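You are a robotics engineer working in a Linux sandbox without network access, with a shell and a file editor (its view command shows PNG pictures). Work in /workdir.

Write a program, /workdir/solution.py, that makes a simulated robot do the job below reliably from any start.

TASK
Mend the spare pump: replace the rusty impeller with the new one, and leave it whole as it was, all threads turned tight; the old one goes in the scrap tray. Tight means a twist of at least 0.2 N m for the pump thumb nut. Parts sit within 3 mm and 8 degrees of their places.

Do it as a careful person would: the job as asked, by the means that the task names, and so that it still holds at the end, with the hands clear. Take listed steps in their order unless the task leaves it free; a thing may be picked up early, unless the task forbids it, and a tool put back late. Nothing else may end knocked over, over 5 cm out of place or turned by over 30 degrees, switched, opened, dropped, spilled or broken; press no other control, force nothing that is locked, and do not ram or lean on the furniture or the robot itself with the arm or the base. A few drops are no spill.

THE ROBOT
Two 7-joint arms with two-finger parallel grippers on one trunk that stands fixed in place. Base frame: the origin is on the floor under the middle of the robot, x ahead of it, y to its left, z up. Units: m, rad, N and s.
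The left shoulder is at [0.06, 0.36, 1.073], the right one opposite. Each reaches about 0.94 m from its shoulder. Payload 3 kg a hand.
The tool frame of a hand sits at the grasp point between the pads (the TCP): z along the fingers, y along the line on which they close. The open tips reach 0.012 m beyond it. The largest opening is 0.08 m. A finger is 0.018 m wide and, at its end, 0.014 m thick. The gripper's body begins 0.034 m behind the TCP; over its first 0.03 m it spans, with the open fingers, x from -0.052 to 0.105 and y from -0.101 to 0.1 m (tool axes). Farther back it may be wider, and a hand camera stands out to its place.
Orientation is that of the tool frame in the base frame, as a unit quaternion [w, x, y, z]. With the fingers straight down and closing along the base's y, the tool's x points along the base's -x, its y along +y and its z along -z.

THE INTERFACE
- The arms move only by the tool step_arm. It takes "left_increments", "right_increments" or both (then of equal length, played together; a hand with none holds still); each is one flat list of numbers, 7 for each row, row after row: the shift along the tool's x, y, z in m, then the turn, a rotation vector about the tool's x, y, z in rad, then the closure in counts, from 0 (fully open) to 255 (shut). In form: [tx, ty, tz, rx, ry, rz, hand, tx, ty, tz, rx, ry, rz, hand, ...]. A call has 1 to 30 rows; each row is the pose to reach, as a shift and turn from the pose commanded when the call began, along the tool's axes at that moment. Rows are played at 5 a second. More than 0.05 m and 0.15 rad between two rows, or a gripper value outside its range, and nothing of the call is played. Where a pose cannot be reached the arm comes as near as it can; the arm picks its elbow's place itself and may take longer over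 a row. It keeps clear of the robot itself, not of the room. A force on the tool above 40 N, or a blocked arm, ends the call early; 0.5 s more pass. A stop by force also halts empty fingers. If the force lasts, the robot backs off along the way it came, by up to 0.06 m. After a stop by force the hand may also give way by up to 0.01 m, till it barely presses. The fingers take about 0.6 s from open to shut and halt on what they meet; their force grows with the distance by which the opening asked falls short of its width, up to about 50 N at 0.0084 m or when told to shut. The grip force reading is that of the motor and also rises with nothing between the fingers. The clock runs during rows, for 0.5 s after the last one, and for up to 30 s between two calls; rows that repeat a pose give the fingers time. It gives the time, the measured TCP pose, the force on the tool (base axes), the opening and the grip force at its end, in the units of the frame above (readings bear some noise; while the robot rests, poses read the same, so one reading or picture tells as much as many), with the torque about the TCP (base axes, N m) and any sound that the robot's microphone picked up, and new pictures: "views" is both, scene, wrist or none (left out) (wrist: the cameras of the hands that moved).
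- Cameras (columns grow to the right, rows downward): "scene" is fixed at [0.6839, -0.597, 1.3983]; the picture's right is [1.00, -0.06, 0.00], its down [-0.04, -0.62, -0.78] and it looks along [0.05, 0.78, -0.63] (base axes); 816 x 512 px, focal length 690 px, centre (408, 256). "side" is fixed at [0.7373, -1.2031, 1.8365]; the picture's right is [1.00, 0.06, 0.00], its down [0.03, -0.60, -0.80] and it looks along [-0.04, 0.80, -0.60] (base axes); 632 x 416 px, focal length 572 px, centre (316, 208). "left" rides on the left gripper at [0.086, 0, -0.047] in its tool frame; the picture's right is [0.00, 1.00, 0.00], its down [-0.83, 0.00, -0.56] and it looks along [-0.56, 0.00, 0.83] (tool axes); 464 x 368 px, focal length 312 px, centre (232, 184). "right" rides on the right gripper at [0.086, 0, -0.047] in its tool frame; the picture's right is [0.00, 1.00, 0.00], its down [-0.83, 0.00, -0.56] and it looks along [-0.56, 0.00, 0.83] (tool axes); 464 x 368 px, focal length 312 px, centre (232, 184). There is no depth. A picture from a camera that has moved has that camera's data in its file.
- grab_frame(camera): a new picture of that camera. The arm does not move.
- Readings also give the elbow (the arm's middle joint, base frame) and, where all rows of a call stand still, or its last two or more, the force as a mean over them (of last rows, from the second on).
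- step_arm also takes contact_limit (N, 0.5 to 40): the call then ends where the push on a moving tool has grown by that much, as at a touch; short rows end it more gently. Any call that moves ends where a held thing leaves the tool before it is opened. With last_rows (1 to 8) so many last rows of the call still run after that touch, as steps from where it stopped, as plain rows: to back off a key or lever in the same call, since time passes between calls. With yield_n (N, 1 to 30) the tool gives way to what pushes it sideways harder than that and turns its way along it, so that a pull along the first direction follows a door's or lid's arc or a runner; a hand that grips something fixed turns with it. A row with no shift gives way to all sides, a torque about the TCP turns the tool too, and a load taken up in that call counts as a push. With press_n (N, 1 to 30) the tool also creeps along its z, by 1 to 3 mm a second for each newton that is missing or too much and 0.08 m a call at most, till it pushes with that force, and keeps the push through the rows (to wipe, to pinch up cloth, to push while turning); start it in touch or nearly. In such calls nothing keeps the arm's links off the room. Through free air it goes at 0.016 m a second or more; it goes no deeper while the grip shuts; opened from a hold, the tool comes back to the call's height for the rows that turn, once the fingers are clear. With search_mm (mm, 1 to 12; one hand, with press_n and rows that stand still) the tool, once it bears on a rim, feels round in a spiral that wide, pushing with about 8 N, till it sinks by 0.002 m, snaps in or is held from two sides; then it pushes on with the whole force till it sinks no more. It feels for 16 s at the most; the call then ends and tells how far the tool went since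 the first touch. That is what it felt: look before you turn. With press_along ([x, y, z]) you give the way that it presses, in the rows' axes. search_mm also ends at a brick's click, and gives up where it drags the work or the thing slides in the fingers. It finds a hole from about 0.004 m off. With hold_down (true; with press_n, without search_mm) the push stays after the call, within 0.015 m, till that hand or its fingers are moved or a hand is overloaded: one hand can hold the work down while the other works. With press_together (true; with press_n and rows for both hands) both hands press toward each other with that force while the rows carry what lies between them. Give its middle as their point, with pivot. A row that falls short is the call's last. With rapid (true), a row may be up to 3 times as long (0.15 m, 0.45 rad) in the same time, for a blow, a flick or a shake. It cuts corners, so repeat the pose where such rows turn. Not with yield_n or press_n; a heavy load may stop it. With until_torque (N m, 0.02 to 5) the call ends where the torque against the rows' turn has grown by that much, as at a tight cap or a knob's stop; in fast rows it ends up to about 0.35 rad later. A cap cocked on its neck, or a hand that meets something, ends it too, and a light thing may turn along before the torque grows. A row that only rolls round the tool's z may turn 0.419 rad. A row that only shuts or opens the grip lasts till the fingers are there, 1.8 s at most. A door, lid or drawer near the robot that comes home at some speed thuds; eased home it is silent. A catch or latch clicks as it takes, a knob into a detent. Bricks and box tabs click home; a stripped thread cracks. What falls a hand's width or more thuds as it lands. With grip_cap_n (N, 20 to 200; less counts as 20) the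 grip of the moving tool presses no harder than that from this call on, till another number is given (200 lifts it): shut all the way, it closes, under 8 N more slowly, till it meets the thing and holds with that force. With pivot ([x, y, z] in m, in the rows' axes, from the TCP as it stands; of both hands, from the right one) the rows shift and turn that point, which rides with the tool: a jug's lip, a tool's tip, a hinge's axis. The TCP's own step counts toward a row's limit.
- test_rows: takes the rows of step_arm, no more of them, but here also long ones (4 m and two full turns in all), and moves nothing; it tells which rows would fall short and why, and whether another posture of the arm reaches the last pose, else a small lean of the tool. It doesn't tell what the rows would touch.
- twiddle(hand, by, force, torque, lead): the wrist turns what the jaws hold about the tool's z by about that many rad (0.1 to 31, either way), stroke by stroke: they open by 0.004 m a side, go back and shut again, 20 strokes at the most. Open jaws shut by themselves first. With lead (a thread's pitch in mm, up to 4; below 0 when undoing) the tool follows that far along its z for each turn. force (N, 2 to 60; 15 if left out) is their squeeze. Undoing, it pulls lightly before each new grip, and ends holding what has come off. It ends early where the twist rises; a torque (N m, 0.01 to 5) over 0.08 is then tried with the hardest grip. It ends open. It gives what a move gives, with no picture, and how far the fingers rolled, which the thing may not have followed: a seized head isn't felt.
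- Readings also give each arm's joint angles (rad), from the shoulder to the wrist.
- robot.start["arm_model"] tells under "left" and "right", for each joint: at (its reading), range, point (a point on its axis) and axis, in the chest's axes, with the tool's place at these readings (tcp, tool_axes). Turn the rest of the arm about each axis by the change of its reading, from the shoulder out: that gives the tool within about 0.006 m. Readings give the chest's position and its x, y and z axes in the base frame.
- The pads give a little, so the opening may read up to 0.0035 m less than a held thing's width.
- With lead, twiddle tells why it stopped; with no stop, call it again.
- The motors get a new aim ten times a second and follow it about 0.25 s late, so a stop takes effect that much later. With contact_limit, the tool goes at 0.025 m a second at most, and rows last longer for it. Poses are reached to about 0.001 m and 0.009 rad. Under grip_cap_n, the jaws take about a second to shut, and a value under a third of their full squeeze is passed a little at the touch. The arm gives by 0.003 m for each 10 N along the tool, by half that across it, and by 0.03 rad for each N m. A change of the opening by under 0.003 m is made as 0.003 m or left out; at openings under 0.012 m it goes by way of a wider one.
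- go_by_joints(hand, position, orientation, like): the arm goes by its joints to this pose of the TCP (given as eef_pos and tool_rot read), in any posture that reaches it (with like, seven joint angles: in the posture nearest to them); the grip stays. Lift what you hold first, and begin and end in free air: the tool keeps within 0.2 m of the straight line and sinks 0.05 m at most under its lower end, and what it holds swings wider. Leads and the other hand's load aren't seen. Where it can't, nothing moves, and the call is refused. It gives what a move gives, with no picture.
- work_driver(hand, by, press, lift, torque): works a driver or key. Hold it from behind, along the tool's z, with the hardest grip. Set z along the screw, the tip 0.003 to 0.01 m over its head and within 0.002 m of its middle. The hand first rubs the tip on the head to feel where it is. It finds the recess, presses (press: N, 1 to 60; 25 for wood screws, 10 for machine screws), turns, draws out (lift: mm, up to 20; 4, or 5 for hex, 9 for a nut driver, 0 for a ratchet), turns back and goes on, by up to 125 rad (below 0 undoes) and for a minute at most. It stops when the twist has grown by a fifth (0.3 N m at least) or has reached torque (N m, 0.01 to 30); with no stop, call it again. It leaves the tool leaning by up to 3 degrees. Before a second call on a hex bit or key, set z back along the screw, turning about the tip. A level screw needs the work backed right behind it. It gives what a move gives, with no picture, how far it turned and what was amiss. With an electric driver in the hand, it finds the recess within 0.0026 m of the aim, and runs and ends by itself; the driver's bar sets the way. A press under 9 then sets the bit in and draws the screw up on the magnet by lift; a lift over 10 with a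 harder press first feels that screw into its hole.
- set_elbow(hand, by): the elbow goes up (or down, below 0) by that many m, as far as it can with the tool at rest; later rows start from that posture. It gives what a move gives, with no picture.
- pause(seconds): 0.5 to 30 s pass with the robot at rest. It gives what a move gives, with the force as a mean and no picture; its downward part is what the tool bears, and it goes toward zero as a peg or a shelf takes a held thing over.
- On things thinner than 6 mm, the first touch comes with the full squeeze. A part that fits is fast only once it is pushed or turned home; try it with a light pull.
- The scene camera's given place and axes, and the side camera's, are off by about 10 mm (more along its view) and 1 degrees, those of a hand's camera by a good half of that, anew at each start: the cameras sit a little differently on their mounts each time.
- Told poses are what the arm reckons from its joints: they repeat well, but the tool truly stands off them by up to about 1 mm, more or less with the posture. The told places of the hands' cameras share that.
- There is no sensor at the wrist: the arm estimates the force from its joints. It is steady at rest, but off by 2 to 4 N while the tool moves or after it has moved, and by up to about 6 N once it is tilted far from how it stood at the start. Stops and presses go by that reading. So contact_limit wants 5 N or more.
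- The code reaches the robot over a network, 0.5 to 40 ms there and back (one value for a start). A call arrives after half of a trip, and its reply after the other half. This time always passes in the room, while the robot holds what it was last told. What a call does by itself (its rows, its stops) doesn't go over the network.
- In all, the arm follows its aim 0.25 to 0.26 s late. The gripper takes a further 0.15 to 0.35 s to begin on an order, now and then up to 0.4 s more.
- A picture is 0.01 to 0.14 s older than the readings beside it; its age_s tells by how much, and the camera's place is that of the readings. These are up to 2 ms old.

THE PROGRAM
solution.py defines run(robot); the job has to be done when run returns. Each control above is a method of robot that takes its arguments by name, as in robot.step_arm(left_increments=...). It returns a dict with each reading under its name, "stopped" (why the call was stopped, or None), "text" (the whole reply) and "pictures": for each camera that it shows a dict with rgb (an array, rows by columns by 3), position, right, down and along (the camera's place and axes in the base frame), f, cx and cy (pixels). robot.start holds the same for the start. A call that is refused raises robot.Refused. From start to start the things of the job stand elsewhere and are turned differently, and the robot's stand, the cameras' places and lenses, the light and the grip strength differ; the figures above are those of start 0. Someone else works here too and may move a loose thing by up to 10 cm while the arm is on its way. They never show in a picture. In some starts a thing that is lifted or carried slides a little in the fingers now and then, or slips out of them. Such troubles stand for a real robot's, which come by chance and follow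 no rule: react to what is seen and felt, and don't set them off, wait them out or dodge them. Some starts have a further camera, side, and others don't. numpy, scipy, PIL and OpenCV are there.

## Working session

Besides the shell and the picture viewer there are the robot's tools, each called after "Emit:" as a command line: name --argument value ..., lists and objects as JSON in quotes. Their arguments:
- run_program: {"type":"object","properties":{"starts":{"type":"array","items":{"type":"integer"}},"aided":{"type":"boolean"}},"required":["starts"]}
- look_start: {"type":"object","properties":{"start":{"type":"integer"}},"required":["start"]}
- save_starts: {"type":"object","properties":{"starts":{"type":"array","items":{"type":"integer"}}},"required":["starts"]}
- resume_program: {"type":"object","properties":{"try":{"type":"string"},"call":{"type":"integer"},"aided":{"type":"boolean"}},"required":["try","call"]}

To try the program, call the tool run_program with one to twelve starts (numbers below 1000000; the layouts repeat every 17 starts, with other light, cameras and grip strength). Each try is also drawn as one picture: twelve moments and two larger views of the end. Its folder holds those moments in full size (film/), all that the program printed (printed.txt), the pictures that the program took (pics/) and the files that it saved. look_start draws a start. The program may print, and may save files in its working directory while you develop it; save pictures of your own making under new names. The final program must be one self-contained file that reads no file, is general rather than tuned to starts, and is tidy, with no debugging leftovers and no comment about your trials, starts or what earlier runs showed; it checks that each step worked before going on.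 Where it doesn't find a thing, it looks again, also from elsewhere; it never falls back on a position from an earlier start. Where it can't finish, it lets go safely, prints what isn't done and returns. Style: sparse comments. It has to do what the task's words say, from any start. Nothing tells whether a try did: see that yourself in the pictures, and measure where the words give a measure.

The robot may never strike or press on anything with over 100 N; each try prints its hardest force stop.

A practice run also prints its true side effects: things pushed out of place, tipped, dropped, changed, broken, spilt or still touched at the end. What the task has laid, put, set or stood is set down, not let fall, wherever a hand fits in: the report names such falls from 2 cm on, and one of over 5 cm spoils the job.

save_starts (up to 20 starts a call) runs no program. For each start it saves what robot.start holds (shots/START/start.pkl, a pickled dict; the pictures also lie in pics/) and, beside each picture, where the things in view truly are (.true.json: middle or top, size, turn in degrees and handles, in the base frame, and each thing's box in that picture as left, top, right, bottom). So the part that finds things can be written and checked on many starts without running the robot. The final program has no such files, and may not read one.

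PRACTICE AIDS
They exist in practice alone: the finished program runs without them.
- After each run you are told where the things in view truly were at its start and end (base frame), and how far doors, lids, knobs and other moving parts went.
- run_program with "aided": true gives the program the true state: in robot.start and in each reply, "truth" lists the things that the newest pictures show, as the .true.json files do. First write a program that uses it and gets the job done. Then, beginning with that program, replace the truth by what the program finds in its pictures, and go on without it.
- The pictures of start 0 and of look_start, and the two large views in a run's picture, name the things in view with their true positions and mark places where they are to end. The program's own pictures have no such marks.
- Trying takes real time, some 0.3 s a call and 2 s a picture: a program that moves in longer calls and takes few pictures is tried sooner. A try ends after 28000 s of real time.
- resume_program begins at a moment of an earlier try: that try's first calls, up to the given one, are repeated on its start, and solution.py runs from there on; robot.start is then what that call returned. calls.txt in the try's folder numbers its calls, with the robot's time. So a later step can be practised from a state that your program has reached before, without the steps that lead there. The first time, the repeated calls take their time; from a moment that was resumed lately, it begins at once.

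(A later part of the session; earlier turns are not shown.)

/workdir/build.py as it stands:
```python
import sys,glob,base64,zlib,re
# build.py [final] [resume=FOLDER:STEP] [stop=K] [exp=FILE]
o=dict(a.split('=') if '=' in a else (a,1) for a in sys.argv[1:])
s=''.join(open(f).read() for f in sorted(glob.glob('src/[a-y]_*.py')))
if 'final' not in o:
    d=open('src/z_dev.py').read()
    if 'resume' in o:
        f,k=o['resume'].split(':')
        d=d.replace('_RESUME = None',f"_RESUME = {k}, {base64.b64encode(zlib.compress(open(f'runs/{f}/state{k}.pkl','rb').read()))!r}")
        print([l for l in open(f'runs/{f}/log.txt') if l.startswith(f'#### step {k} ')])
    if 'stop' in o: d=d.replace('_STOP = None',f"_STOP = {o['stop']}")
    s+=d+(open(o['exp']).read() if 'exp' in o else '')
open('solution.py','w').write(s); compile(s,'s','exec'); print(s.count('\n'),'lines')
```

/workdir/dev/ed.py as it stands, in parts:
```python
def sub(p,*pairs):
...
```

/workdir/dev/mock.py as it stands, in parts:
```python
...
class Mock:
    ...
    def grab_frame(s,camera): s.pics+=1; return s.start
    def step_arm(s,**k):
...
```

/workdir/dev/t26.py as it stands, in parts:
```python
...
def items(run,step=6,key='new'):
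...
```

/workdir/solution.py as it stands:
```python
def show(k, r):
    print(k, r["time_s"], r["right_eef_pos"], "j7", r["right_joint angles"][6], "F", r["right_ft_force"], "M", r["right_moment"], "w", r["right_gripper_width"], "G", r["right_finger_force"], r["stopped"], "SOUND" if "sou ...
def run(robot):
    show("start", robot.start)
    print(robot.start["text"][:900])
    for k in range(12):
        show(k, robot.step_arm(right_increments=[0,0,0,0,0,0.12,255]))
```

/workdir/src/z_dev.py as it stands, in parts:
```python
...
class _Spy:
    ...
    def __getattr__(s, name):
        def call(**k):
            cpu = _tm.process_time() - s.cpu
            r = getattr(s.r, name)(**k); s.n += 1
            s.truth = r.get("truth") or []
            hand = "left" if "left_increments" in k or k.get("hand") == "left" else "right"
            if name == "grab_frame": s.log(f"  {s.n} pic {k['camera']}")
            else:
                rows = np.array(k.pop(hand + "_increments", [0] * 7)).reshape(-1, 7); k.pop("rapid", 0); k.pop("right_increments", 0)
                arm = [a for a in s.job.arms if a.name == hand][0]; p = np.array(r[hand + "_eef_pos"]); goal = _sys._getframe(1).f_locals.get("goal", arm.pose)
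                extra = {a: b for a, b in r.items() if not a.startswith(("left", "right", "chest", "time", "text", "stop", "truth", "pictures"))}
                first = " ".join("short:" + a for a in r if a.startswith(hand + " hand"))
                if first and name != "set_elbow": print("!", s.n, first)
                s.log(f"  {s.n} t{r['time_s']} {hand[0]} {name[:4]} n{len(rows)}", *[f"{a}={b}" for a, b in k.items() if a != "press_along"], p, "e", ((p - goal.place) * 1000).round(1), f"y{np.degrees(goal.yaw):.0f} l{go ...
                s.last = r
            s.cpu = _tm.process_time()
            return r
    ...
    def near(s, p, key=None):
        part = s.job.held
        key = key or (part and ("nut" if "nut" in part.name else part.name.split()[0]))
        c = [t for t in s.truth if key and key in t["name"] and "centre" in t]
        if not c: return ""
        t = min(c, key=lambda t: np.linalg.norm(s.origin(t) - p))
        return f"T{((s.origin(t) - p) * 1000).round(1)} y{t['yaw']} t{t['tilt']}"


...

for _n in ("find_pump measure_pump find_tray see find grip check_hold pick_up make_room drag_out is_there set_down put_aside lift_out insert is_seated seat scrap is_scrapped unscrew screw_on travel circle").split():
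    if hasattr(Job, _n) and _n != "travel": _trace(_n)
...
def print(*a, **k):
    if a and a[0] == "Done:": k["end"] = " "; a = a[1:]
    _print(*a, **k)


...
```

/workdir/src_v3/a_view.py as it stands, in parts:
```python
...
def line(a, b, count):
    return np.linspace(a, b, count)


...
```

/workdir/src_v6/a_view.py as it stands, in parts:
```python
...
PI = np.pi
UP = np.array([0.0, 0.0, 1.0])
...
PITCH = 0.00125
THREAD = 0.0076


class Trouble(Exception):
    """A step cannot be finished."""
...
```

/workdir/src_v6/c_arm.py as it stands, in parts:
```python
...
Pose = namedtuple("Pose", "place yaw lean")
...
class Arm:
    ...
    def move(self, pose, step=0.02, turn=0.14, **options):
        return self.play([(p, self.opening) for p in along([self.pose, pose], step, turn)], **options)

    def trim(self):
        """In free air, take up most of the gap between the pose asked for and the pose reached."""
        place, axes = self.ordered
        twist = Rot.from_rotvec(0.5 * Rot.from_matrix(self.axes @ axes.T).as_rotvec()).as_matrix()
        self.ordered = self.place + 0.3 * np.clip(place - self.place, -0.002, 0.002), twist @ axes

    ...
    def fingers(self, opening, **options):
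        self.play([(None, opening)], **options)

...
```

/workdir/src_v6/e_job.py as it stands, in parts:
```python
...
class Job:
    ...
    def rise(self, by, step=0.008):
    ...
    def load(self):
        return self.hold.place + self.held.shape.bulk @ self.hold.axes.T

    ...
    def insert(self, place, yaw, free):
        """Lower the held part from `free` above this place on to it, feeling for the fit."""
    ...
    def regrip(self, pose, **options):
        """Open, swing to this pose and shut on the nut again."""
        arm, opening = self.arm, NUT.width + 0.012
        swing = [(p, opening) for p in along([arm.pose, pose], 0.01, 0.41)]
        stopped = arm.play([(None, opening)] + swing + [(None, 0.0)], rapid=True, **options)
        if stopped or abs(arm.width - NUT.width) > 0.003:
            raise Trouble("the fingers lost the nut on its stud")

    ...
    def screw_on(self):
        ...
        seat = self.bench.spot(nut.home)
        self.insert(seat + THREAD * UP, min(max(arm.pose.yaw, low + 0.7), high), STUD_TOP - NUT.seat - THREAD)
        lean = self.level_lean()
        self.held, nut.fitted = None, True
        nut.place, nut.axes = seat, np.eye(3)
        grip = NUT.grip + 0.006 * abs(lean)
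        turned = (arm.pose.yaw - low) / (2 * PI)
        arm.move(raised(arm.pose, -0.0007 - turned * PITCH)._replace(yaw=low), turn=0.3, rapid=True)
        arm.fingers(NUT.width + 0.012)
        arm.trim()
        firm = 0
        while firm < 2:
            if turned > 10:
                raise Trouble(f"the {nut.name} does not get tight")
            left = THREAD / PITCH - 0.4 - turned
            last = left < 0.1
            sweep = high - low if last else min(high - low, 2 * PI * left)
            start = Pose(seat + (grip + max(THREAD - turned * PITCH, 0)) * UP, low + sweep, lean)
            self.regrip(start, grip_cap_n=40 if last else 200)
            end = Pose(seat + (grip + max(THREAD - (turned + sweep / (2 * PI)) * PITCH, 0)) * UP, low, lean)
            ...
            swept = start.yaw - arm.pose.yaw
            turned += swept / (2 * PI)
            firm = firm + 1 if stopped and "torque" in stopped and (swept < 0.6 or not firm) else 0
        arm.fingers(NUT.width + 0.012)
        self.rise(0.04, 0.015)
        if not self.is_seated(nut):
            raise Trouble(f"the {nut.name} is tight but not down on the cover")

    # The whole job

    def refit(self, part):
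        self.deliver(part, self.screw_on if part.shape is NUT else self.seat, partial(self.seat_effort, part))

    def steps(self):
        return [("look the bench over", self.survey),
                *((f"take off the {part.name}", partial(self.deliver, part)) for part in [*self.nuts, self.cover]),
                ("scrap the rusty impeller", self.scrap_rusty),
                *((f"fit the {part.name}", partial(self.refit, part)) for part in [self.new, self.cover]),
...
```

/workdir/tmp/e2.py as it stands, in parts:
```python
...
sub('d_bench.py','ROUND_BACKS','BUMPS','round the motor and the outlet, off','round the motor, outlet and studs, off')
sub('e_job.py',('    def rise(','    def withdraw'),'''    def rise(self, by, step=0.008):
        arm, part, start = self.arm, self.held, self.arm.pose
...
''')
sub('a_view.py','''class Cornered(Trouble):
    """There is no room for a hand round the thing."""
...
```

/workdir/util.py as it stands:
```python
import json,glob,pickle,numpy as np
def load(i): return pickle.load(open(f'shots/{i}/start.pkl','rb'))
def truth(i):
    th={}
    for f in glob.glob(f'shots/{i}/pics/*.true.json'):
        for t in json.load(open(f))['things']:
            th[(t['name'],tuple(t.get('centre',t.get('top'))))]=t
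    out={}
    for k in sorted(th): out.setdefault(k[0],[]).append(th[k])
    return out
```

Emit:
resume_program --try "runs/039_start90" --call 363

```text
start 90: the program ran to its end; ended at 758 s after 12 calls; force stops 0; side effects: sp nut is still touched; picture: runs/041_start90/film.png
truly, at the start (base frame, m): new impeller middle [0.674, -0.25, 0.758], turned 63.0 degrees; clear pump cover middle [0.656, -0.09, 0.812], turned -90.0 degrees; pump thumb nut middle [0.703, -0.09, 0.809], turned -90.0 degrees; pump thumb nut middle [0.616, -0.04, 0.809], turned -90.0 degrees; pump thumb nut middle [0.616, -0.14, 0.809], turned -90.0 degrees; rusty impeller middle [0.645, -0.09, 0.791], turned -90.0 degrees; scrap top [0.67, 0.17, 0.744], turned -90.0 degrees; scrap tray middle [0.67, 0.17, 0.755], turned -90.0 degrees; steel top platen middle [0.56, -0.56, 0.77], turned -90.0 degrees; leaflet middle [0.846, -0.018, 0.873], turned -88.0 degrees
truly, at the end (base frame, m): new impeller middle [0.645, -0.09, 0.791], turned 29.0 degrees; clear pump cover middle [0.656, -0.09, 0.812], turned -90.0 degrees; pump thumb nut middle [0.703, -0.09, 0.809], turned -43.0 degrees; pump thumb nut middle [0.616, -0.04, 0.809], turned 59.0 degrees; pump thumb nut middle [0.616, -0.14, 0.809], turned 56.0 degrees; rusty impeller middle [0.665, 0.167, 0.762], turned -89.0 degrees; scrap top [0.67, 0.17, 0.744], turned -90.0 degrees; leaflet middle [0.846, -0.018, 0.873], turned -88.0 degrees; scrap tray middle [0.67, 0.17, 0.755], turned -90.0 degrees
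start 749.1 [0.6159, -0.1403, 0.8179] j7 -2.819 F [-4.1, 0.6, 0.6] M [-0.01, -0.22, 0.65] w 0.0261 G 35.2 None 
time_s: 749.1
left_eef_pos: [0.3897, 0.4785, 1.1228]
left_tool_rot: [-0.001, -0.001, 1.0, 0.001]
left_ft_force: [-0.2, -1.7, -0.4]
left_moment: [0.13, -0.1, -0.47]
left_gripper_width: 0.0799
left_finger_force: 0.1
left_joint angles: [-0.175, -0.663, -0.143, 2.55, -0.094, 1.255, -0.255]
left_elbow: [-0.0699, 0.3491, 1.3719]
right_eef_pos: [0.6159, -0.1403, 0.8179]
right_tool_rot: [0.001, 0.965, 0.261, 0.001]
right_ft_force: [-4.1, 0.6, 0.6]
right_moment: [-0.01, -0.22, 0.65]
right_gripper_width: 0.0261
right_finger_force: 35.2
right_joint angles: [-0.356, 0.719, 0.747, 1.988, -0.74, 0.728, -2.819]
right_elbow: [0.3171, -0.3961, 1.2712]
right joints allow a turn about the tool's z of: [5.934, -1.047]
chest position: [0.0001, -0.0001, 1.0729]
chest axes: [[1.0, 0.0, 0.0], [0.0, 1.0, 0.0], [0.0, 0.0, 1.0]]
0 749.8 [0.6158, -0.1403, 0.8179] j7 -2.714 F [-0.9, 0.8, -0.4] M [-0.2, -0.14, 0.46] w 0.0261 G 35.3 None 
1 750.6 [0.6158, -0.1403, 0.8179] j7 -2.608 F [0.5, 2.2, 0.5] M [-0.2, -0.03, 0.21] w 0.0257 G 34.6 None 
2 751.3 [0.6156, -0.1404, 0.8179] j7 -2.508 F [-1.5, 1.8, -0.6] M [-0.24, 0.04, 0.56] w 0.0257 G 34.8 None 
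3 752.1 [0.6158, -0.1403, 0.8179] j7 -2.402 F [-3.8, 2.2, -0.7] M [0.01, -0.17, 0.69] w 0.0261 G 34.7 None 
4 752.8 [0.616, -0.1403, 0.8179] j7 -2.29 F [-0.8, 1.0, -1.2] M [-0.49, 0.0, 0.14] w 0.0261 G 34.5 None 
5 753.6 [0.6159, -0.1404, 0.8178] j7 -2.183 F [-0.5, -0.4, 0.9] M [-0.07, -0.18, 0.44] w 0.0261 G 35.7 None 
6 754.3 [0.6159, -0.1404, 0.8178] j7 -2.077 F [-2.2, 0.8, -0.8] M [-0.24, -0.03, 0.39] w 0.0257 G 35.2 None 
7 755.1 [0.6159, -0.1404, 0.8178] j7 -1.972 F [-0.6, -0.8, 0.1] M [-0.11, -0.1, 0.44] w 0.0257 G 34.5 None 
8 755.8 [0.616, -0.1405, 0.8178] j7 -1.866 F [0.4, -0.2, -0.3] M [0.08, -0.3, 0.45] w 0.0261 G 34.9 None 
9 756.6 [0.6161, -0.1405, 0.8178] j7 -1.758 F [-2.0, 0.7, 0.8] M [-0.49, 0.03, 0.37] w 0.0261 G 35.3 None 
10 757.3 [0.6159, -0.1404, 0.8177] j7 -1.648 F [-2.0, -1.6, 1.8] M [0.1, -0.06, 0.3] w 0.0257 G 35.4 None 
11 758.1 [0.6161, -0.1406, 0.8177] j7 -1.55 F [0.7, 0.0, -0.4] M [-0.25, 0.24, 0.53] w 0.0257 G 35.3 None
```

```bash
cd /workdir && ls exp dev; ls runs | sed 's/_start.*//' | uniq -c | tr '\n' ' '; echo; grep -l "twiddle" runs/*/solution.py; for f in $(grep -l "twiddle" runs/*/solution.py | head -4); do d=$(dirname $f); echo "== $d"; grep -n "twiddle" $f | cut -c1-200; grep -i "twid\|twist\|rolled" $d/printed.txt | cut -c1-300 | head -8; done
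```

```text
dev:
acc2.py
access.py
access2.py
accplot.py
base0.py
data.py
drops.py
e1.py
e10.py
e2.py
e3.py
e4.py
e5.py
e6.py
e7.py
e8.py
e9.py
ed.py
lib.py
mock.py
moves.py
shove.py
slides.py
t1.py
t2.py
t20.py
t21.py
t22.py
t23.py
t24.py
t25.py
t26.py
t27.py
t3.py
t4.py
t5.py
t6.py
t7.py
t8.py
t9.py

exp:
corner.py
drops.py
hand.py
recover.py
routes.py
routes2.py
routes3.py
routes4.py
slips.py
tip.py
      1 003       1 004       1 005       1 006       1 007       1 008       1 009       1 010       1 011      12 012       1 013       1 014       3 015       4 016       8 017       4 018       1 019       6 020      12 021       4 022       1 023       1 024       3 025       6 026      10 027       1 028       4 029       2 030       8 031       8 032      12 033      10 034      10 035      10 036       1 037      12 038      12 039       1 040       1 041 
runs/003_start2/solution.py
runs/011_start2/solution.py
== runs/003_start2
72:        a.last = robot.twiddle(hand='right', by=-12, force=30, lead=-1.0)
fingers rolled: -12.008
fingers rolled: -12.008
fingers rolled: -12.008
fingers rolled: -1.92
== runs/011_start2
71:        a.last = robot.twiddle(hand='right', by=1.1, force=20, torque=tq, lead=1.25); a.sync(); sh(f'twiddle {tq}')
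twiddle 0.22 796.4 86.5 [ 0.6755 -0.1582  0.8161] 0.12 [(0.809, -16.0)] the twist at the wrist rose to the torque asked for {'fingers rolled': 0.471, 'strokes': 2}
twiddle 0.3 807.1 26.8 [ 0.6761 -0.1594  0.8158] 0.1 [(0.809, -19.0)]  {'fingers rolled': 1.1, 'strokes': 2}
twiddle 0.4 818.4 27.0 [ 0.6763 -0.1589  0.8166] 0.08 [(0.809, -20.0)]  {'fingers rolled': 1.1, 'strokes': 2}
twiddle 0.6 829.5 26.8 [ 0.6764 -0.1588  0.817 ] 0.16 [(0.809, -20.0)]  {'fingers rolled': 1.1, 'strokes': 2}
```

```bash
cd /workdir && python3 - <<'E'
import glob,re,collections
seqs=[]
for f in sorted(glob.glob('runs/0[23]*_start*/log.txt')+glob.glob('runs/040*/log.txt')):
    cur=None
    for l in open(f):
        if l.startswith('> screw_on'): cur=[]; seqs.append((f,cur))
        if 'until_torque=0.33' in l and cur is not None:
            m=re.search(r'in row (\d+).*torque grew',l)
            cur.append(m.group(1) if m else 'x'+re.search(r' n(\d+) ',l).group(1))
seqs=[s for s in seqs if s[1]]
print(len(seqs), collections.Counter(len(s) for _,s in seqs))
print('first',sorted(collections.Counter(s[0] for _,s in seqs).items()))
for f,s in seqs:
    if len(s)>3: print(f[5:16],' '.join(s))
E
```

```text
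139 Counter({2: 96, 3: 22, 5: 10, 4: 8, 8: 1, 6: 1, 7: 1})
first [('18', 4), ('19', 12), ('20', 26), ('21', 25), ('22', 14), ('23', 17), ('24', 8), ('25', 2), ('26', 2), ('27', 3), ('7', 1), ('9', 1), ('x11', 2), ('x12', 1), ('x14', 8), ('x15', 1), ('x16', 11), ('x30', 1)]
021_start34 21 x30 x13 10 6
021_start35 22 x30 3 2 2
021_start36 21 15 2 2
021_start37 23 x30 3 3 2
021_start40 9 x16 x16 x16 16 x16 2 5
021_start42 x16 11 x16 3 2
021_start42 20 7 2 2
021_start44 19 x30 x13 3 3
027_start46 23 7 2 2
027_start48 x15 4 8 4 3
027_start56 7 14 4 4
027_start56 21 x30 x13 x30 2 6
033_start60 23 x30 8 2 3
033_start61 20 17 3 3
033_start62 21 x30 x13 x30 x13 6 2
033_start64 19 x30 x13 4 4
033_start65 23 25 2 3
033_start69 21 x30 x14 6 5
038_start73 22 x30 3 15 7
038_start80 23 12 3 2
038_start81 27 10 5 5
```

```bash
cd /workdir && sed -n 45,90p runs/011_start2/solution.py | cut -c1-200; cat runs/011_start2/printed.txt | cut -c1-200 | tail -50
```

```text
        n = int(max(1, np.ceil(np.linalg.norm(p - s.cp) / step), np.ceil(abs(yaw - y0) / turn)))
        P = [(s.cp + (p - s.cp) * u, Rot.from_rotvec(t0 * (1 - u)).as_matrix() @ down(y0 + (yaw - y0) * u), s.grip) for u in np.arange(1, n + 1) / n]
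        return s.poses(P + [P[-1]] * hold, **kw)
    def fingers(s, g, **kw):
        s.grip = g
        return s.poses([(s.cp, s.cR, g)], **kw)
    def pause(s, t=0.5):
        s.last = s.r.pause(seconds=t)
    def snap(s, tag, cam=None):
        r = s.r.grab_frame(camera=cam or s.name)
        s.log.append((tag, r, dict(s.last)))
        pickle.dump(s.log, open(f'log_{s.name}.pkl', 'wb'))
        return r
    def tr(s, name):
        r = s.snap('tr')
        print('   TRUTH', [(t['centre'], t['yaw'], t['tilt']) for t in r['truth'] if name in t['name']])
import time
def run(robot):
    a = Arm(robot, 'right'); Y = np.radians(45); n = np.array([0.6755, -0.158]); z = 0.816
    t0 = time.time()
    def T(): return [(t['centre'][2], t['yaw']) for t in a.last['truth'] if 'nut' in t['name'] and t['centre'][2] > .8]
    def sh(tag): print(tag, a.last['time_s'], round(np.degrees(a.yaw_of(a.R)), 1), a.p, a.last['right_moment'][2], T(), (a.last['stopped'] or '')[:200], {k: v for k, v in a.last.items() if not k.start
    a.fingers(135); a.move([*n, z]); a.move([*n, z], 3 * Y, turn=0.4); a.fingers(255); a.tr('nut'); sh('shut')
    a.move([*n, z], -Y, turn=0.4); sh('turned')
    for tq in (0.22, 0.3, 0.4, 0.6):
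        a.fingers(135); a.move([*n, z], 2 * Y, turn=0.4); sh('back')
        a.last = robot.twiddle(hand='right', by=1.1, force=20, torque=tq, lead=1.25); a.sync(); sh(f'twiddle {tq}')
    for g in (135, 255):
      for turn in (0.04, 0.15):
        for tq in (0.1, 0.2, 0.3, 0.4, 0.5):
            if g == 135 and tq > 0.3: continue
            if g == 255 and tq < 0.3: continue
            if g == 255: a.fingers(135)
            a.move([*n, z], 2 * Y, turn=0.4, rapid=True, grip=135)
            if g == 255: a.fingers(g, grip_cap_n=200)
            a.move([*n, z], 2 * Y - 0.6, turn=turn, until_torque=tq); sh(f'turn g{g} tq{tq} v{turn}')
    print(time.time() - t0, a.last['time_s'] - robot.start['time_s'])
   TRUTH [([0.676, -0.159, 0.81], -180.0, 0), ([0.498, -0.11, 0.748], 43.0, 0), ([0.47, -0.078, 0.748], 126.0, 0)]
shut 777.6 134.9 [ 0.6758 -0.1578  0.8167] 0.12 [(0.81, -180.0)]  {}
turned 779.8 -45.0 [ 0.6756 -0.158   0.8156] 0.18 [(0.809, 1.0)]  {}
back 782.4 90.6 [ 0.6751 -0.1574  0.8163] 0.06 [(0.809, 0.0)]  {}
twiddle 0.22 796.4 86.5 [ 0.6755 -0.1582  0.8161] 0.12 [(0.809, -16.0)] the twist at the wrist rose to the torque asked for {'fingers rolled': 0.471, 'strokes': 2}
back 798.2 90.2 [ 0.6753 -0.158   0.816 ] 0.13 [(0.809, -16.0)]  {}
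twiddle 0.3 807.1 26.8 [ 0.6761 -0.1594  0.8158] 0.1 [(0.809, -19.0)]  {'fingers rolled': 1.1, 'strokes': 2}
back 809.5 90.6 [ 0.6744 -0.1568  0.8163] 0.15 [(0.809, -19.0)]  {}
twiddle 0.4 818.4 27.0 [ 0.6763 -0.1589  0.8166] 0.08 [(0.809, -20.0)]  {'fingers rolled': 1.1, 'strokes': 2}
back 820.8 90.3 [ 0.6751 -0.1567  0.8166] 0.13 [(0.809, -20.0)]  {}
twiddle 0.6 829.5 26.8 [ 0.6764 -0.1588  0.817 ] 0.16 [(0.809, -20.0)]  {'fingers rolled': 1.1, 'strokes': 2}
turn g135 tq0.1 v0.04 835.1 56.2 [ 0.675  -0.1568  0.8159] 0.3 [(0.809, -20.0)] stopped in row 15 (right hand): the torque grew by the amount asked; the commanded pose is now the measured one {}
turn g135 tq0.2 v0.04 838.9 67.0 [ 0.6756 -0.1583  0.8161] 0.25 [(0.809, -20.0)] stopped in row 11 (right hand): the torque grew by the amount asked; the commanded pose is now the measured one {}
turn g135 tq0.3 v0.04 843.5 55.5 [ 0.6753 -0.1578  0.8154] 0.09 [(0.809, -20.0)]  {}
turn g135 tq0.1 v0.15 845.4 83.7 [ 0.6752 -0.1572  0.8156] 0.13 [(0.809, -20.0)] stopped in row 3 (right hand): the torque grew by the amount asked; the commanded pose is now the measured one {}
turn g135 tq0.2 v0.15 847.9 55.4 [ 0.6757 -0.1587  0.8161] 0.08 [(0.809, -20.0)]  {}
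turn g135 tq0.3 v0.15 850.2 55.0 [ 0.676  -0.1588  0.8164] 0.35 [(0.809, -20.0)]  {}
turn g255 tq0.3 v0.04 854.6 81.1 [ 0.6756 -0.1583  0.8162] 0.09 [(0.809, -23.0)] stopped in row 5 (right hand): the torque grew by the amount asked; the commanded pose is now the measured one {}
turn g255 tq0.4 v0.04 860.3 74.8 [ 0.6756 -0.1574  0.8159] 0.12 [(0.809, -26.0)] stopped in row 8 (right hand): the torque grew by the amount asked; the commanded pose is now the measured one {}
turn g255 tq0.5 v0.04 865.4 75.9 [ 0.6756 -0.1582  0.8157] 0.26 [(0.809, -27.0)] stopped in row 8 (right hand): the torque grew by the amount asked; the commanded pose is now the measured one {}
turn g255 tq0.3 v0.15 869.5 76.1 [ 0.6757 -0.1578  0.8156] 0.34 [(0.809, -27.0)] stopped in row 4 (right hand): the torque grew by the amount asked; the commanded pose is now the measured one {}
turn g255 tq0.4 v0.15 873.6 74.7 [ 0.6758 -0.1576  0.8155] 0.28 [(0.809, -28.0)] stopped in row 3 (right hand): the torque grew by the amount asked; the commanded pose is now the measured one {}
turn g255 tq0.5 v0.15 878.5 55.9 [ 0.6755 -0.1581  0.8161] 0.33 [(0.809, -28.0)]  {}
242.4517331123352 106.5
```

```bash
cd /workdir && cat > exp/torque1.py <<'E'
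import numpy as np, pickle
def run(robot):
    D=[]
    def nut(r):
        p=np.array(r["right_eef_pos"])
        c=[t for t in r["truth"] if "nut" in t["name"]]
        t=min(c,key=lambda t:np.linalg.norm(np.array(t["centre"])-p)); return t["yaw"]
    def turn(a,g,step=0.4,**k):
        n=int(np.ceil(abs(a)/step)) or 1
        r=robot.step_arm(right_increments=[v for i in range(n) for v in (0,0,0,0,0,a*(i+1)/n,g)],**k)
        if "crack" in r["text"] or "sound" in r["text"]: print(r["text"][-200:])
        return r
    turn(0,135); turn(0.8,135); robot.grab_frame(camera="right")
    for cap in (20,30,40,200,40,200):
        turn(0,255,grip_cap_n=200); r=turn(-1.5,255); a0=nut(r)
        turn(0,135); r=turn(0,255,grip_cap_n=cap)
        L=[]
        for k in range(70):
            r=turn(0.06,255); L.append((nut(r),r["right_moment"][2],r["right_joint angles"][6]))
        L=np.array(L); D.append((cap,L))
        print(cap,"G",r["right_finger_force"],"from",a0,"angles",L[18::4,0].astype(int).tolist(),"free %.2f+-%.2f slip %.2f+-%.2f"%(L[:18,1].mean(),L[:18,1].std(),L[36:,1].mean(),L[36:,1].std()))
        turn(0,135); turn(-2.7,135)
    pickle.dump(D,open("tq.pkl","wb"))
E
cp exp/torque1.py solution.py
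```

```text
(no output)
```

Emit:
resume_program --try "runs/039_start90" --call 363 --aided true

```text
start 90: the program ran to its end; ended at 1119 s after 459 calls; force stops 0; side effects: none; picture: runs/042_start90/film.png
truly, at the start (base frame, m): new impeller middle [0.674, -0.25, 0.758], turned 63.0 degrees; clear pump cover middle [0.656, -0.09, 0.812], turned -90.0 degrees; pump thumb nut middle [0.703, -0.09, 0.809], turned -90.0 degrees; pump thumb nut middle [0.616, -0.04, 0.809], turned -90.0 degrees; pump thumb nut middle [0.616, -0.14, 0.809], turned -90.0 degrees; rusty impeller middle [0.645, -0.09, 0.791], turned -90.0 degrees; scrap top [0.67, 0.17, 0.744], turned -90.0 degrees; scrap tray middle [0.67, 0.17, 0.755], turned -90.0 degrees; steel top platen middle [0.56, -0.56, 0.77], turned -90.0 degrees; leaflet middle [0.846, -0.018, 0.873], turned -88.0 degrees
truly, at the end (base frame, m): new impeller middle [0.645, -0.09, 0.791], turned 29.0 degrees; clear pump cover middle [0.656, -0.09, 0.812], turned -90.0 degrees; pump thumb nut middle [0.616, -0.14, 0.809], turned 53.0 degrees; rusty impeller middle [0.665, 0.167, 0.762], turned -89.0 degrees; scrap top [0.67, 0.17, 0.744], turned -90.0 degrees; leaflet middle [0.846, -0.018, 0.873], turned -88.0 degrees; scrap tray middle [0.67, 0.17, 0.755], turned -90.0 degrees
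20 G 18.8 from 144.0 angles [79, 68, 65, 65, 64, 64, 64, 64, 63, 63, 63, 63, 63] free 0.16+-0.09 slip 0.29+-0.12
30 G 28.7 from 146.0 angles [81, 68, 61, 60, 60, 59, 59, 59, 58, 58, 58, 57, 57] free 0.18+-0.08 slip 0.37+-0.13
40 G 35.1 from 142.0 angles [77, 67, 58, 58, 58, 57, 57, 56, 56, 55, 55, 55, 54] free 0.23+-0.07 slip 0.43+-0.13
200 G 35.5 from 114.0 angles [58, 58, 57, 57, 56, 56, 56, 55, 55, 54, 54, 54, 53] free 0.34+-0.23 slip 0.48+-0.16
40 G 34.8 from 113.0 angles [59, 58, 58, 57, 57, 56, 56, 56, 55, 55, 54, 54, 54] free 0.39+-0.18 slip 0.46+-0.14
200 G 35.1 from 114.0 angles [58, 58, 57, 57, 57, 56, 56, 55, 55, 54, 54, 54, 53] free 0.34+-0.18 slip 0.55+-0.14
```

```bash
cd /workdir && python3 - <<'E'
import pickle,numpy as np,cv2
D=pickle.load(open('runs/042_start90/tq.pkl','rb'))
img=np.full((6*130,900,3),255,np.uint8)
for i,(cap,L) in enumerate(D):
    y=lambda m:int(i*130+115-m*110)
    cv2.line(img,(0,y(0.18)),(900,y(0.18)),(200,200,200)); cv2.line(img,(0,y(0.38)),(900,y(0.38)),(200,200,255))
    pts=np.array([[20+12*k,y(m)] for k,m in enumerate(L[:,1])]); cv2.polylines(img,[pts],False,(0,0,0))
    cv2.putText(img,f"{cap} j7={L[0,2]}",(2,i*130+14),0,0.45,(255,0,0))
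    s=L[36:,1]-L[36:,1].mean(); print(cap,[round(float((s[k:]*s[:-k]).mean()/s.var()),2) for k in range(1,12)])
cv2.imwrite('tmp/tq.png',img)
E
```

```text
20 [0.33, -0.03, -0.21, -0.13, -0.32, -0.36, -0.22, 0.15, 0.43, 0.04, -0.09]
30 [0.22, -0.4, -0.32, 0.31, 0.48, -0.12, -0.36, 0.16, 0.48, 0.14, -0.36]
40 [0.32, -0.01, -0.1, -0.49, -0.25, -0.24, 0.02, 0.55, 0.19, 0.13, -0.01]
200 [0.45, -0.02, -0.39, -0.3, -0.38, -0.36, -0.24, 0.18, 0.45, 0.42, 0.18]
40 [0.17, 0.03, -0.34, -0.46, -0.17, -0.26, 0.21, 0.31, 0.47, 0.21, -0.22]
200 [0.46, 0.08, -0.38, -0.51, -0.7, -0.27, -0.11, 0.36, 0.62, 0.67, 0.17]
```

View /workdir/tmp/tq.png

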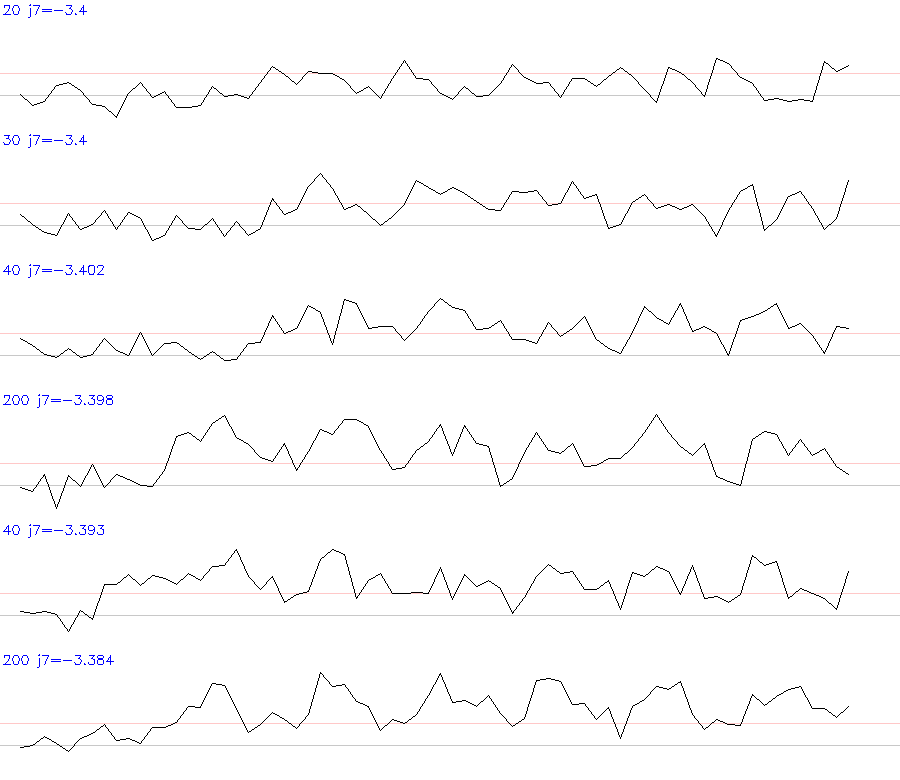

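```bash
cd /workdir && python3 - <<'E'
import sys; sys.path.insert(0,'dev')
from ed import sub
sub('a_view.py','THREAD = 0.0076\n','THREAD = 0.0076\nTIGHT = 0.2\n')
sub('c_arm.py','''    def trim(self):
''','''    def twist_along(self, poses):
        """The upper quartile of the twists read at these poses; one reading alone is too rough."""
        twists = []
        for pose in poses:
            self.move(pose)
            twists.append(self.reply[self.name + "_moment"][2])
        return np.percentile(twists, 75)

    def trim(self):
''')
sub('e_job.py',('''        firm = 0
''','''        arm.fingers(NUT.width + 0.012)
        self.rise(0.04, 0.015)
'''),'''        turns = THREAD / PITCH
        while turned < turns:
            sweep = min(high - low, 2 * PI * (turns + 0.05 - turned))
            self.regrip(Pose(seat + (grip + THREAD - turned * PITCH) * UP, low + sweep, lean), grip_cap_n=40)
            turned += sweep / (2 * PI)
            end = Pose(seat + (grip + THREAD - turned * PITCH) * UP, low, lean)
            arm.move(end, turn=0.41 if turned < turns - 0.2 else 0.2, rapid=True)
        self.tighten(nut, Pose(seat + grip * UP, low, lean), min(high - low, 1.2))
'''),
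'''    # The whole job
''','''    def tighten(self, nut, end, sweep):
        """Turn on till the twist is enough over that of the open hand; the capped grip slides before it can harm."""
        arm = self.arm
        stroke = [end._replace(yaw=end.yaw + turn) for turn in np.linspace(sweep, 0, 17)]
        for _ in range(12):
            arm.fingers(NUT.width + 0.012)
            idle = arm.twist_along(stroke[-2::-1])
            self.regrip(stroke[0], grip_cap_n=40)
            twist = arm.twist_along(stroke[1:]) - idle
            if twist > 1.1 * TIGHT:
                return print(f"The {nut.name} bears a twist of {twist:.2f} N m")
        raise Trouble(f"the {nut.name} does not get tight")

    # The whole job
''')
sub('z_dev.py','if "until_torque" in k or k.get("grip_cap_n") == 40 else','if _sys._getframe(3).f_code.co_name == "twist_along" or k.get("grip_cap_n") else')
E
awk 'length>120' src/[a-y]_*.py; grep -n "moment\|until_torque" dev/mock.py; python3 build.py
```

```text
22:        if 'until_torque' in k:
1717 lines  File "<stdin>", line 42
    ''')
       ^
SyntaxError: unmatched ')'
```

```bash
cd /workdir && python3 - <<'E'
import sys; sys.path.insert(0,'dev')
from ed import sub
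sub('a_view.py','THREAD = 0.0076\n','THREAD = 0.0076\nTIGHT = 0.2\n')
sub('c_arm.py','''    def trim(self):
''','''    def twist_along(self, poses):
        """The upper quartile of the twists read at these poses; one reading alone is too rough."""
        twists = []
        for pose in poses:
            self.move(pose)
            twists.append(self.reply[self.name + "_moment"][2])
        return np.percentile(twists, 75)

    def trim(self):
''')
sub('e_job.py',('''        firm = 0
''','''        arm.fingers(NUT.width + 0.012)
        self.rise(0.04, 0.015)
'''),'''        turns = THREAD / PITCH
        while turned < turns:
            sweep = min(high - low, 2 * PI * (turns + 0.05 - turned))
            self.regrip(Pose(seat + (grip + THREAD - turned * PITCH) * UP, low + sweep, lean), grip_cap_n=40)
            turned += sweep / (2 * PI)
            end = Pose(seat + (grip + THREAD - turned * PITCH) * UP, low, lean)
            arm.move(end, turn=0.41 if turned < turns - 0.2 else 0.2, rapid=True)
        self.tighten(nut, Pose(seat + grip * UP, low, lean), min(high - low, 1.2))
''',
'''    # The whole job
''','''    def tighten(self, nut, end, sweep):
        """Turn on till the twist is enough over that of the open hand; the capped grip slides before it can harm."""
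        arm = self.arm
        stroke = [end._replace(yaw=end.yaw + turn) for turn in np.linspace(sweep, 0, 17)]
        for _ in range(12):
            arm.fingers(NUT.width + 0.012)
            idle = arm.twist_along(stroke[-2::-1])
            self.regrip(stroke[0], grip_cap_n=40)
            twist = arm.twist_along(stroke[1:]) - idle
            if twist > 1.1 * TIGHT:
                print(f"The {nut.name} bears a twist of {twist:.2f} N m")
                return
        raise Trouble(f"the {nut.name} does not get tight")

    # The whole job
''')
sub('z_dev.py','if "until_torque" in k or k.get("grip_cap_n") == 40 else','if _sys._getframe(3).f_code.co_name == "twist_along" or k.get("grip_cap_n") else',
'unscrew screw_on travel','unscrew screw_on tighten travel',
'''key = key or (part and''','''key = key or ("nut" if _sys._getframe(4).f_code.co_name == "twist_along" else None) or (part and''')
E
awk 'length>120' src/[a-y]_*.py; sed -n 8,40p dev/mock.py | cut -c1-220; python3 build.py
```

```text
        s.P={n:(np.array(st[n+'_eef_pos']),Rot.from_quat(np.roll(st[n+'_tool_rot'],-1)).as_matrix()) for n in ('left','right')}
    def pause(s,seconds): pass
    def grab_frame(s,camera): s.pics+=1; return s.start
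    def step_arm(s,**k):
        n='left' if 'left_increments' in k else 'right'; rows=np.array(k[n+'_increments']).reshape(-1,7); assert 1<=len(rows)<=30
        a=np.vstack([np.zeros(7),rows]); m=3 if k.get('rapid') else 1
        assert np.linalg.norm(np.diff(a[:,:3],axis=0),axis=1).max()<=.05*m
        R=Rot.from_rotvec(a[:,3:6]); assert (R[:-1].inv()*R[1:]).magnitude().max()<=.15*m
        p,A=s.P[n]; s.P[n]=p,A=p+A@rows[-1,:3],A@R[-1].as_matrix(); s.t+=.5+.2*len(rows); s.n+=1
        s.r=dict(s.r); s.r[n+'_eef_pos']=p; s.r[n+'_tool_rot']=np.roll(Rot.from_matrix(A).as_quat(),1); s.r['stopped']=None
        j=s.job; near=min((q for q in j.bench.parts if q.place is not None),key=lambda q:np.linalg.norm(q.place+q.shape.grip*UP-p),default=None)
        s.r[n+'_gripper_width']=.08*(1-rows[-1,6]/255) or (j.held or near).shape.width
        arm=[a for a in j.arms if a.name==n][0]
        s.r[n+'_joint angles']=[0]*6+[arm.side*(sys._getframe(1).f_locals['goal'].yaw-arm.bearing(p))]
        if 'until_torque' in k:
            s.r['stopped']='torque'; arm_y=arm.pose.yaw+R[-1].magnitude()
            s.P[n]=p,A=p,A@R[-1].as_matrix().T; s.r[n+'_tool_rot']=np.roll(Rot.from_matrix(A).as_quat(),1); s.r[n+'_joint angles']=s.q
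        s.q=s.r[n+'_joint angles']
        return s.r
def go(i,move=None):
    st=load(i); T=truth(i); c=at(T['rusty impeller'][0]['centre'],.74); y=np.radians(T['rusty impeller'][0]['yaw'])
    rb=Mock(st); j=rb.job=Job(rb); b=j.bench; notes=[]
    V=[]
    for n in ('scene','side'):
        v=View(st['pictures'][n],Camera()); p,_,_=best_of(*scan(v,PUMP_MARKS,c,.1,.002,[y])); v.place=v.place+c-p; V.append(v)
    Arm.look=lambda s:(rb.grab_frame(0),V[0])[1]
    def fp(): b.set_pump(c,y); b.find_leaflet(V[0]); b.chart(V[1])
    j.find_pump=fp; lib.match_pump=lambda *a:1; lib.calibrate=lambda s,o,yy:(c,y)
    def ft(v): b.tray=at(T['scrap tray'][0]['centre'],.74),y
    j.find_tray=ft
    def see(v,p):
        if p.place is None: p.place=at(T['new impeller'][0]['centre'],.74)
        p.place=at(p.place,.74); return True
1734 lines
```

```bash
cd /workdir && python3 - <<'E'
s=open('dev/mock.py').read()
s=s.replace("        s.q=s.r[n+'_joint angles']\n","        s.q=s.r[n+'_joint angles']; s.r[n+'_moment']=[0,0,.3*(rows[-1,6]==255)]\n")
open('dev/mock.py','w').write(s)
E
(python3 dev/mock.py 0 > tmp/m0.txt & python3 dev/mock.py 1 > tmp/m1.txt; wait); cat tmp/m[01].txt | wc -l; grep -h "UNREACH\|FAIL" tmp/m[01].txt | cut -c1-150; python3 build.py
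```

```text
70
1734 lines
```

Emit:
run_program --starts '[90,40,56,62,95,96]' --aided true

```text
start 90: the program ran to its end; ended at 907 s after 559 calls; force stops 0; side effects: none; picture: runs/043_start90/film.png
truly, at the start (base frame, m): new impeller middle [0.674, -0.25, 0.758], turned 63.0 degrees; clear pump cover middle [0.656, -0.09, 0.812], turned -90.0 degrees; pump thumb nut middle [0.703, -0.09, 0.809], turned -90.0 degrees; pump thumb nut middle [0.616, -0.04, 0.809], turned -90.0 degrees; pump thumb nut middle [0.616, -0.14, 0.809], turned -90.0 degrees; rusty impeller middle [0.645, -0.09, 0.791], turned -90.0 degrees; scrap top [0.67, 0.17, 0.744], turned -90.0 degrees; scrap tray middle [0.67, 0.17, 0.755], turned -90.0 degrees; steel top platen middle [0.56, -0.56, 0.77], turned -90.0 degrees; leaflet middle [0.846, -0.018, 0.873], turned -88.0 degrees
truly, at the end (base frame, m): new impeller middle [0.645, -0.09, 0.791], turned 30.0 degrees; clear pump cover middle [0.656, -0.09, 0.812], turned -90.0 degrees; pump thumb nut middle [0.703, -0.09, 0.809], turned -25.0 degrees; pump thumb nut middle [0.616, -0.04, 0.809], turned 53.0 degrees; pump thumb nut middle [0.616, -0.14, 0.809], turned 54.0 degrees; rusty impeller middle [0.665, 0.167, 0.762], turned -90.0 degrees; scrap top [0.67, 0.17, 0.744], turned -90.0 degrees; steel top platen middle [0.56, -0.56, 0.77], turned -90.0 degrees; orange core sleeve middle [0.55, -0.66, 0.792], turned -90.0 degrees
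0 1 2 3 4 5 6 7 The third thumb nut bears a twist of 0.24 N m
8 The second thumb nut bears a twist of 0.33 N m
9 The first thumb nut bears a twist of 0.27 N m
10

start 40: the program ran to its end; ended at 840 s after 516 calls; force stops 0; side effects: none; picture: runs/043_start40/film.png
truly, at the start (base frame, m): new impeller middle [0.49, -0.065, 0.758], turned -80.0 degrees; clear pump cover middle [0.669, -0.024, 0.812], turned -45.0 degrees; pump thumb nut middle [0.702, 0.009, 0.809], turned -45.0 degrees; pump thumb nut middle [0.605, -0.017, 0.809], turned -45.0 degrees; pump thumb nut middle [0.676, -0.088, 0.809], turned -45.0 degrees; rusty impeller middle [0.661, -0.032, 0.791], turned -45.0 degrees; scrap top [0.495, 0.17, 0.744], turned -45.0 degrees; leaflet middle [0.802, 0.119, 0.873], turned -47.0 degrees; scrap tray middle [0.495, 0.17, 0.755], turned -45.0 degrees
truly, at the end (base frame, m): new impeller middle [0.661, -0.032, 0.791], turned -105.0 degrees; clear pump cover middle [0.669, -0.024, 0.812], turned -45.0 degrees; pump thumb nut middle [0.702, 0.009, 0.809], turned -16.0 degrees; pump thumb nut middle [0.605, -0.017, 0.809], turned 78.0 degrees; pump thumb nut middle [0.676, -0.088, 0.809], turned 96.0 degrees; rusty impeller middle [0.494, 0.167, 0.762], turned -67.0 degrees; scrap top [0.495, 0.17, 0.744], turned -45.0 degrees
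0 1 2 3 4 5 6 7 The third thumb nut bears a twist of 0.24 N m
8 The second thumb nut bears a twist of 0.25 N m
9 The first thumb nut bears a twist of 0.37 N m
10

start 56: the program ran to its end; ended at 835 s after 507 calls; force stops 0; side effects: sp nut on the floor; picture: runs/043_start56/film.png
truly, at the start (base frame, m): new impeller middle [0.674, -0.25, 0.758], turned 63.0 degrees; clear pump cover middle [0.656, -0.09, 0.812], turned -90.0 degrees; pump thumb nut middle [0.703, -0.09, 0.809], turned -90.0 degrees; pump thumb nut middle [0.616, -0.04, 0.809], turned -90.0 degrees; pump thumb nut middle [0.616, -0.14, 0.809], turned -90.0 degrees; rusty impeller middle [0.645, -0.09, 0.791], turned -90.0 degrees; scrap top [0.67, 0.17, 0.744], turned -90.0 degrees; scrap tray middle [0.67, 0.17, 0.755], turned -90.0 degrees; leaflet middle [0.846, -0.018, 0.873], turned -88.0 degrees; steel top platen middle [0.56, -0.56, 0.77], turned -90.0 degrees
truly, at the end (base frame, m): new impeller middle [0.645, -0.09, 0.791], turned 31.0 degrees; clear pump cover middle [0.657, -0.09, 0.812], turned -90.0 degrees; pump thumb nut middle [0.703, -0.09, 0.809], turned -50.0 degrees; pump thumb nut middle [0.595, -0.28, 0.748], turned 84.0 degrees; rusty impeller middle [0.666, 0.168, 0.762], turned -84.0 degrees; scrap top [0.67, 0.17, 0.744], turned -90.0 degrees; steel top platen middle [0.56, -0.56, 0.77], turned -90.0 degrees; orange core sleeve middle [0.55, -0.66, 0.792], turned -90.0 degrees
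0 1 2 3 4 5 6 7 slid 244 third thumb nut [0.6 0.  3. ]
The third thumb nut bears a twist of 0.33 N m
8 ! 345 insert Lost('the second thumb nut slipped from the fingers')
! 504 find Trouble('the second thumb nut was not found')
Stopped: the second thumb nut was not found. Not done: 9; 10

start 62: the program ran to its end; ended at 803 s after 459 calls; force stops 0; side effects: none; picture: runs/043_start62/film.png
truly, at the start (base frame, m): new impeller middle [0.754, -0.126, 0.758], turned -125.0 degrees; clear pump cover middle [0.634, 0.011, 0.812], turned -45.0 degrees; pump thumb nut middle [0.667, 0.044, 0.809], turned -45.0 degrees; pump thumb nut middle [0.57, 0.018, 0.809], turned -45.0 degrees; pump thumb nut middle [0.641, -0.053, 0.809], turned -45.0 degrees; rusty impeller middle [0.626, 0.003, 0.791], turned -45.0 degrees; scrap top [0.46, 0.205, 0.744], turned -45.0 degrees; scrap tray middle [0.46, 0.205, 0.755], turned -45.0 degrees; leaflet middle [0.857, 0.063, 0.873], turned -44.0 degrees
truly, at the end (base frame, m): new impeller middle [0.626, 0.004, 0.791], turned -45.0 degrees; clear pump cover middle [0.634, 0.012, 0.812], turned -45.0 degrees; pump thumb nut middle [0.667, 0.044, 0.809], turned 46.0 degrees; pump thumb nut middle [0.57, 0.018, 0.809], turned 109.0 degrees; pump thumb nut middle [0.641, -0.053, 0.809], turned 101.0 degrees; rusty impeller middle [0.457, 0.201, 0.762], turned -68.0 degrees; scrap top [0.46, 0.205, 0.744], turned -45.0 degrees
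0 1 2 3 4 5 6 7 The third thumb nut bears a twist of 0.38 N m
8 The second thumb nut bears a twist of 0.36 N m
9 The first thumb nut bears a twist of 0.33 N m
10

start 95: the program ran to its end; ended at 797 s after 466 calls; force stops 0; side effects: none; picture: runs/043_start95/film.png
truly, at the start (base frame, m): new impeller middle [0.752, -0.222, 0.758], turned 109.0 degrees; clear pump cover middle [0.669, -0.095, 0.812], turned -45.0 degrees; pump thumb nut middle [0.702, -0.062, 0.809], turned -45.0 degrees; pump thumb nut middle [0.605, -0.088, 0.809], turned -45.0 degrees; pump thumb nut middle [0.676, -0.159, 0.809], turned -45.0 degrees; rusty impeller middle [0.661, -0.103, 0.791], turned -45.0 degrees; scrap top [0.495, 0.099, 0.744], turned -45.0 degrees; leaflet middle [0.753, 0.09, 0.873], turned -46.0 degrees; scrap tray middle [0.495, 0.099, 0.755], turned -45.0 degrees
truly, at the end (base frame, m): new impeller middle [0.661, -0.102, 0.791], turned -166.0 degrees; clear pump cover middle [0.669, -0.095, 0.812], turned -45.0 degrees; pump thumb nut middle [0.702, -0.062, 0.809], turned -19.0 degrees; pump thumb nut middle [0.605, -0.088, 0.809], turned 108.0 degrees; pump thumb nut middle [0.676, -0.159, 0.809], turned 92.0 degrees; rusty impeller middle [0.491, 0.095, 0.762], turned -60.0 degrees; scrap top [0.495, 0.099, 0.744], turned -45.0 degrees
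0 1 2 3 4 5 6 7 The third thumb nut bears a twist of 0.28 N m
8 The second thumb nut bears a twist of 0.32 N m
9 The first thumb nut bears a twist of 0.24 N m
10

start 96: the program ran to its end; ended at 787 s after 452 calls; force stops 0; side effects: none; picture: runs/043_start96/film.png
truly, at the start (base frame, m): new impeller middle [0.754, -0.126, 0.758], turned -125.0 degrees; clear pump cover middle [0.634, 0.011, 0.812], turned -45.0 degrees; pump thumb nut middle [0.667, 0.044, 0.809], turned -45.0 degrees; pump thumb nut middle [0.57, 0.018, 0.809], turned -45.0 degrees; pump thumb nut middle [0.641, -0.053, 0.809], turned -45.0 degrees; rusty impeller middle [0.626, 0.003, 0.791], turned -45.0 degrees; scrap top [0.46, 0.205, 0.744], turned -45.0 degrees; scrap tray middle [0.46, 0.205, 0.755], turned -45.0 degrees; leaflet middle [0.857, 0.063, 0.873], turned -44.0 degrees; steel top platen middle [0.898, -0.389, 0.77], turned -45.0 degrees
truly, at the end (base frame, m): new impeller middle [0.626, 0.003, 0.791], turned -45.0 degrees; clear pump cover middle [0.634, 0.011, 0.812], turned -45.0 degrees; pump thumb nut middle [0.667, 0.044, 0.809], turned -19.0 degrees; pump thumb nut middle [0.57, 0.018, 0.809], turned 103.0 degrees; pump thumb nut middle [0.641, -0.053, 0.809], turned 93.0 degrees; rusty impeller middle [0.465, 0.204, 0.762], turned -15.0 degrees; scrap top [0.46, 0.205, 0.744], turned -45.0 degrees
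0 1 2 3 4 5 6 7 The third thumb nut bears a twist of 0.38 N m
8 The second thumb nut bears a twist of 0.35 N m
9 The first thumb nut bears a twist of 0.35 N m
10
```

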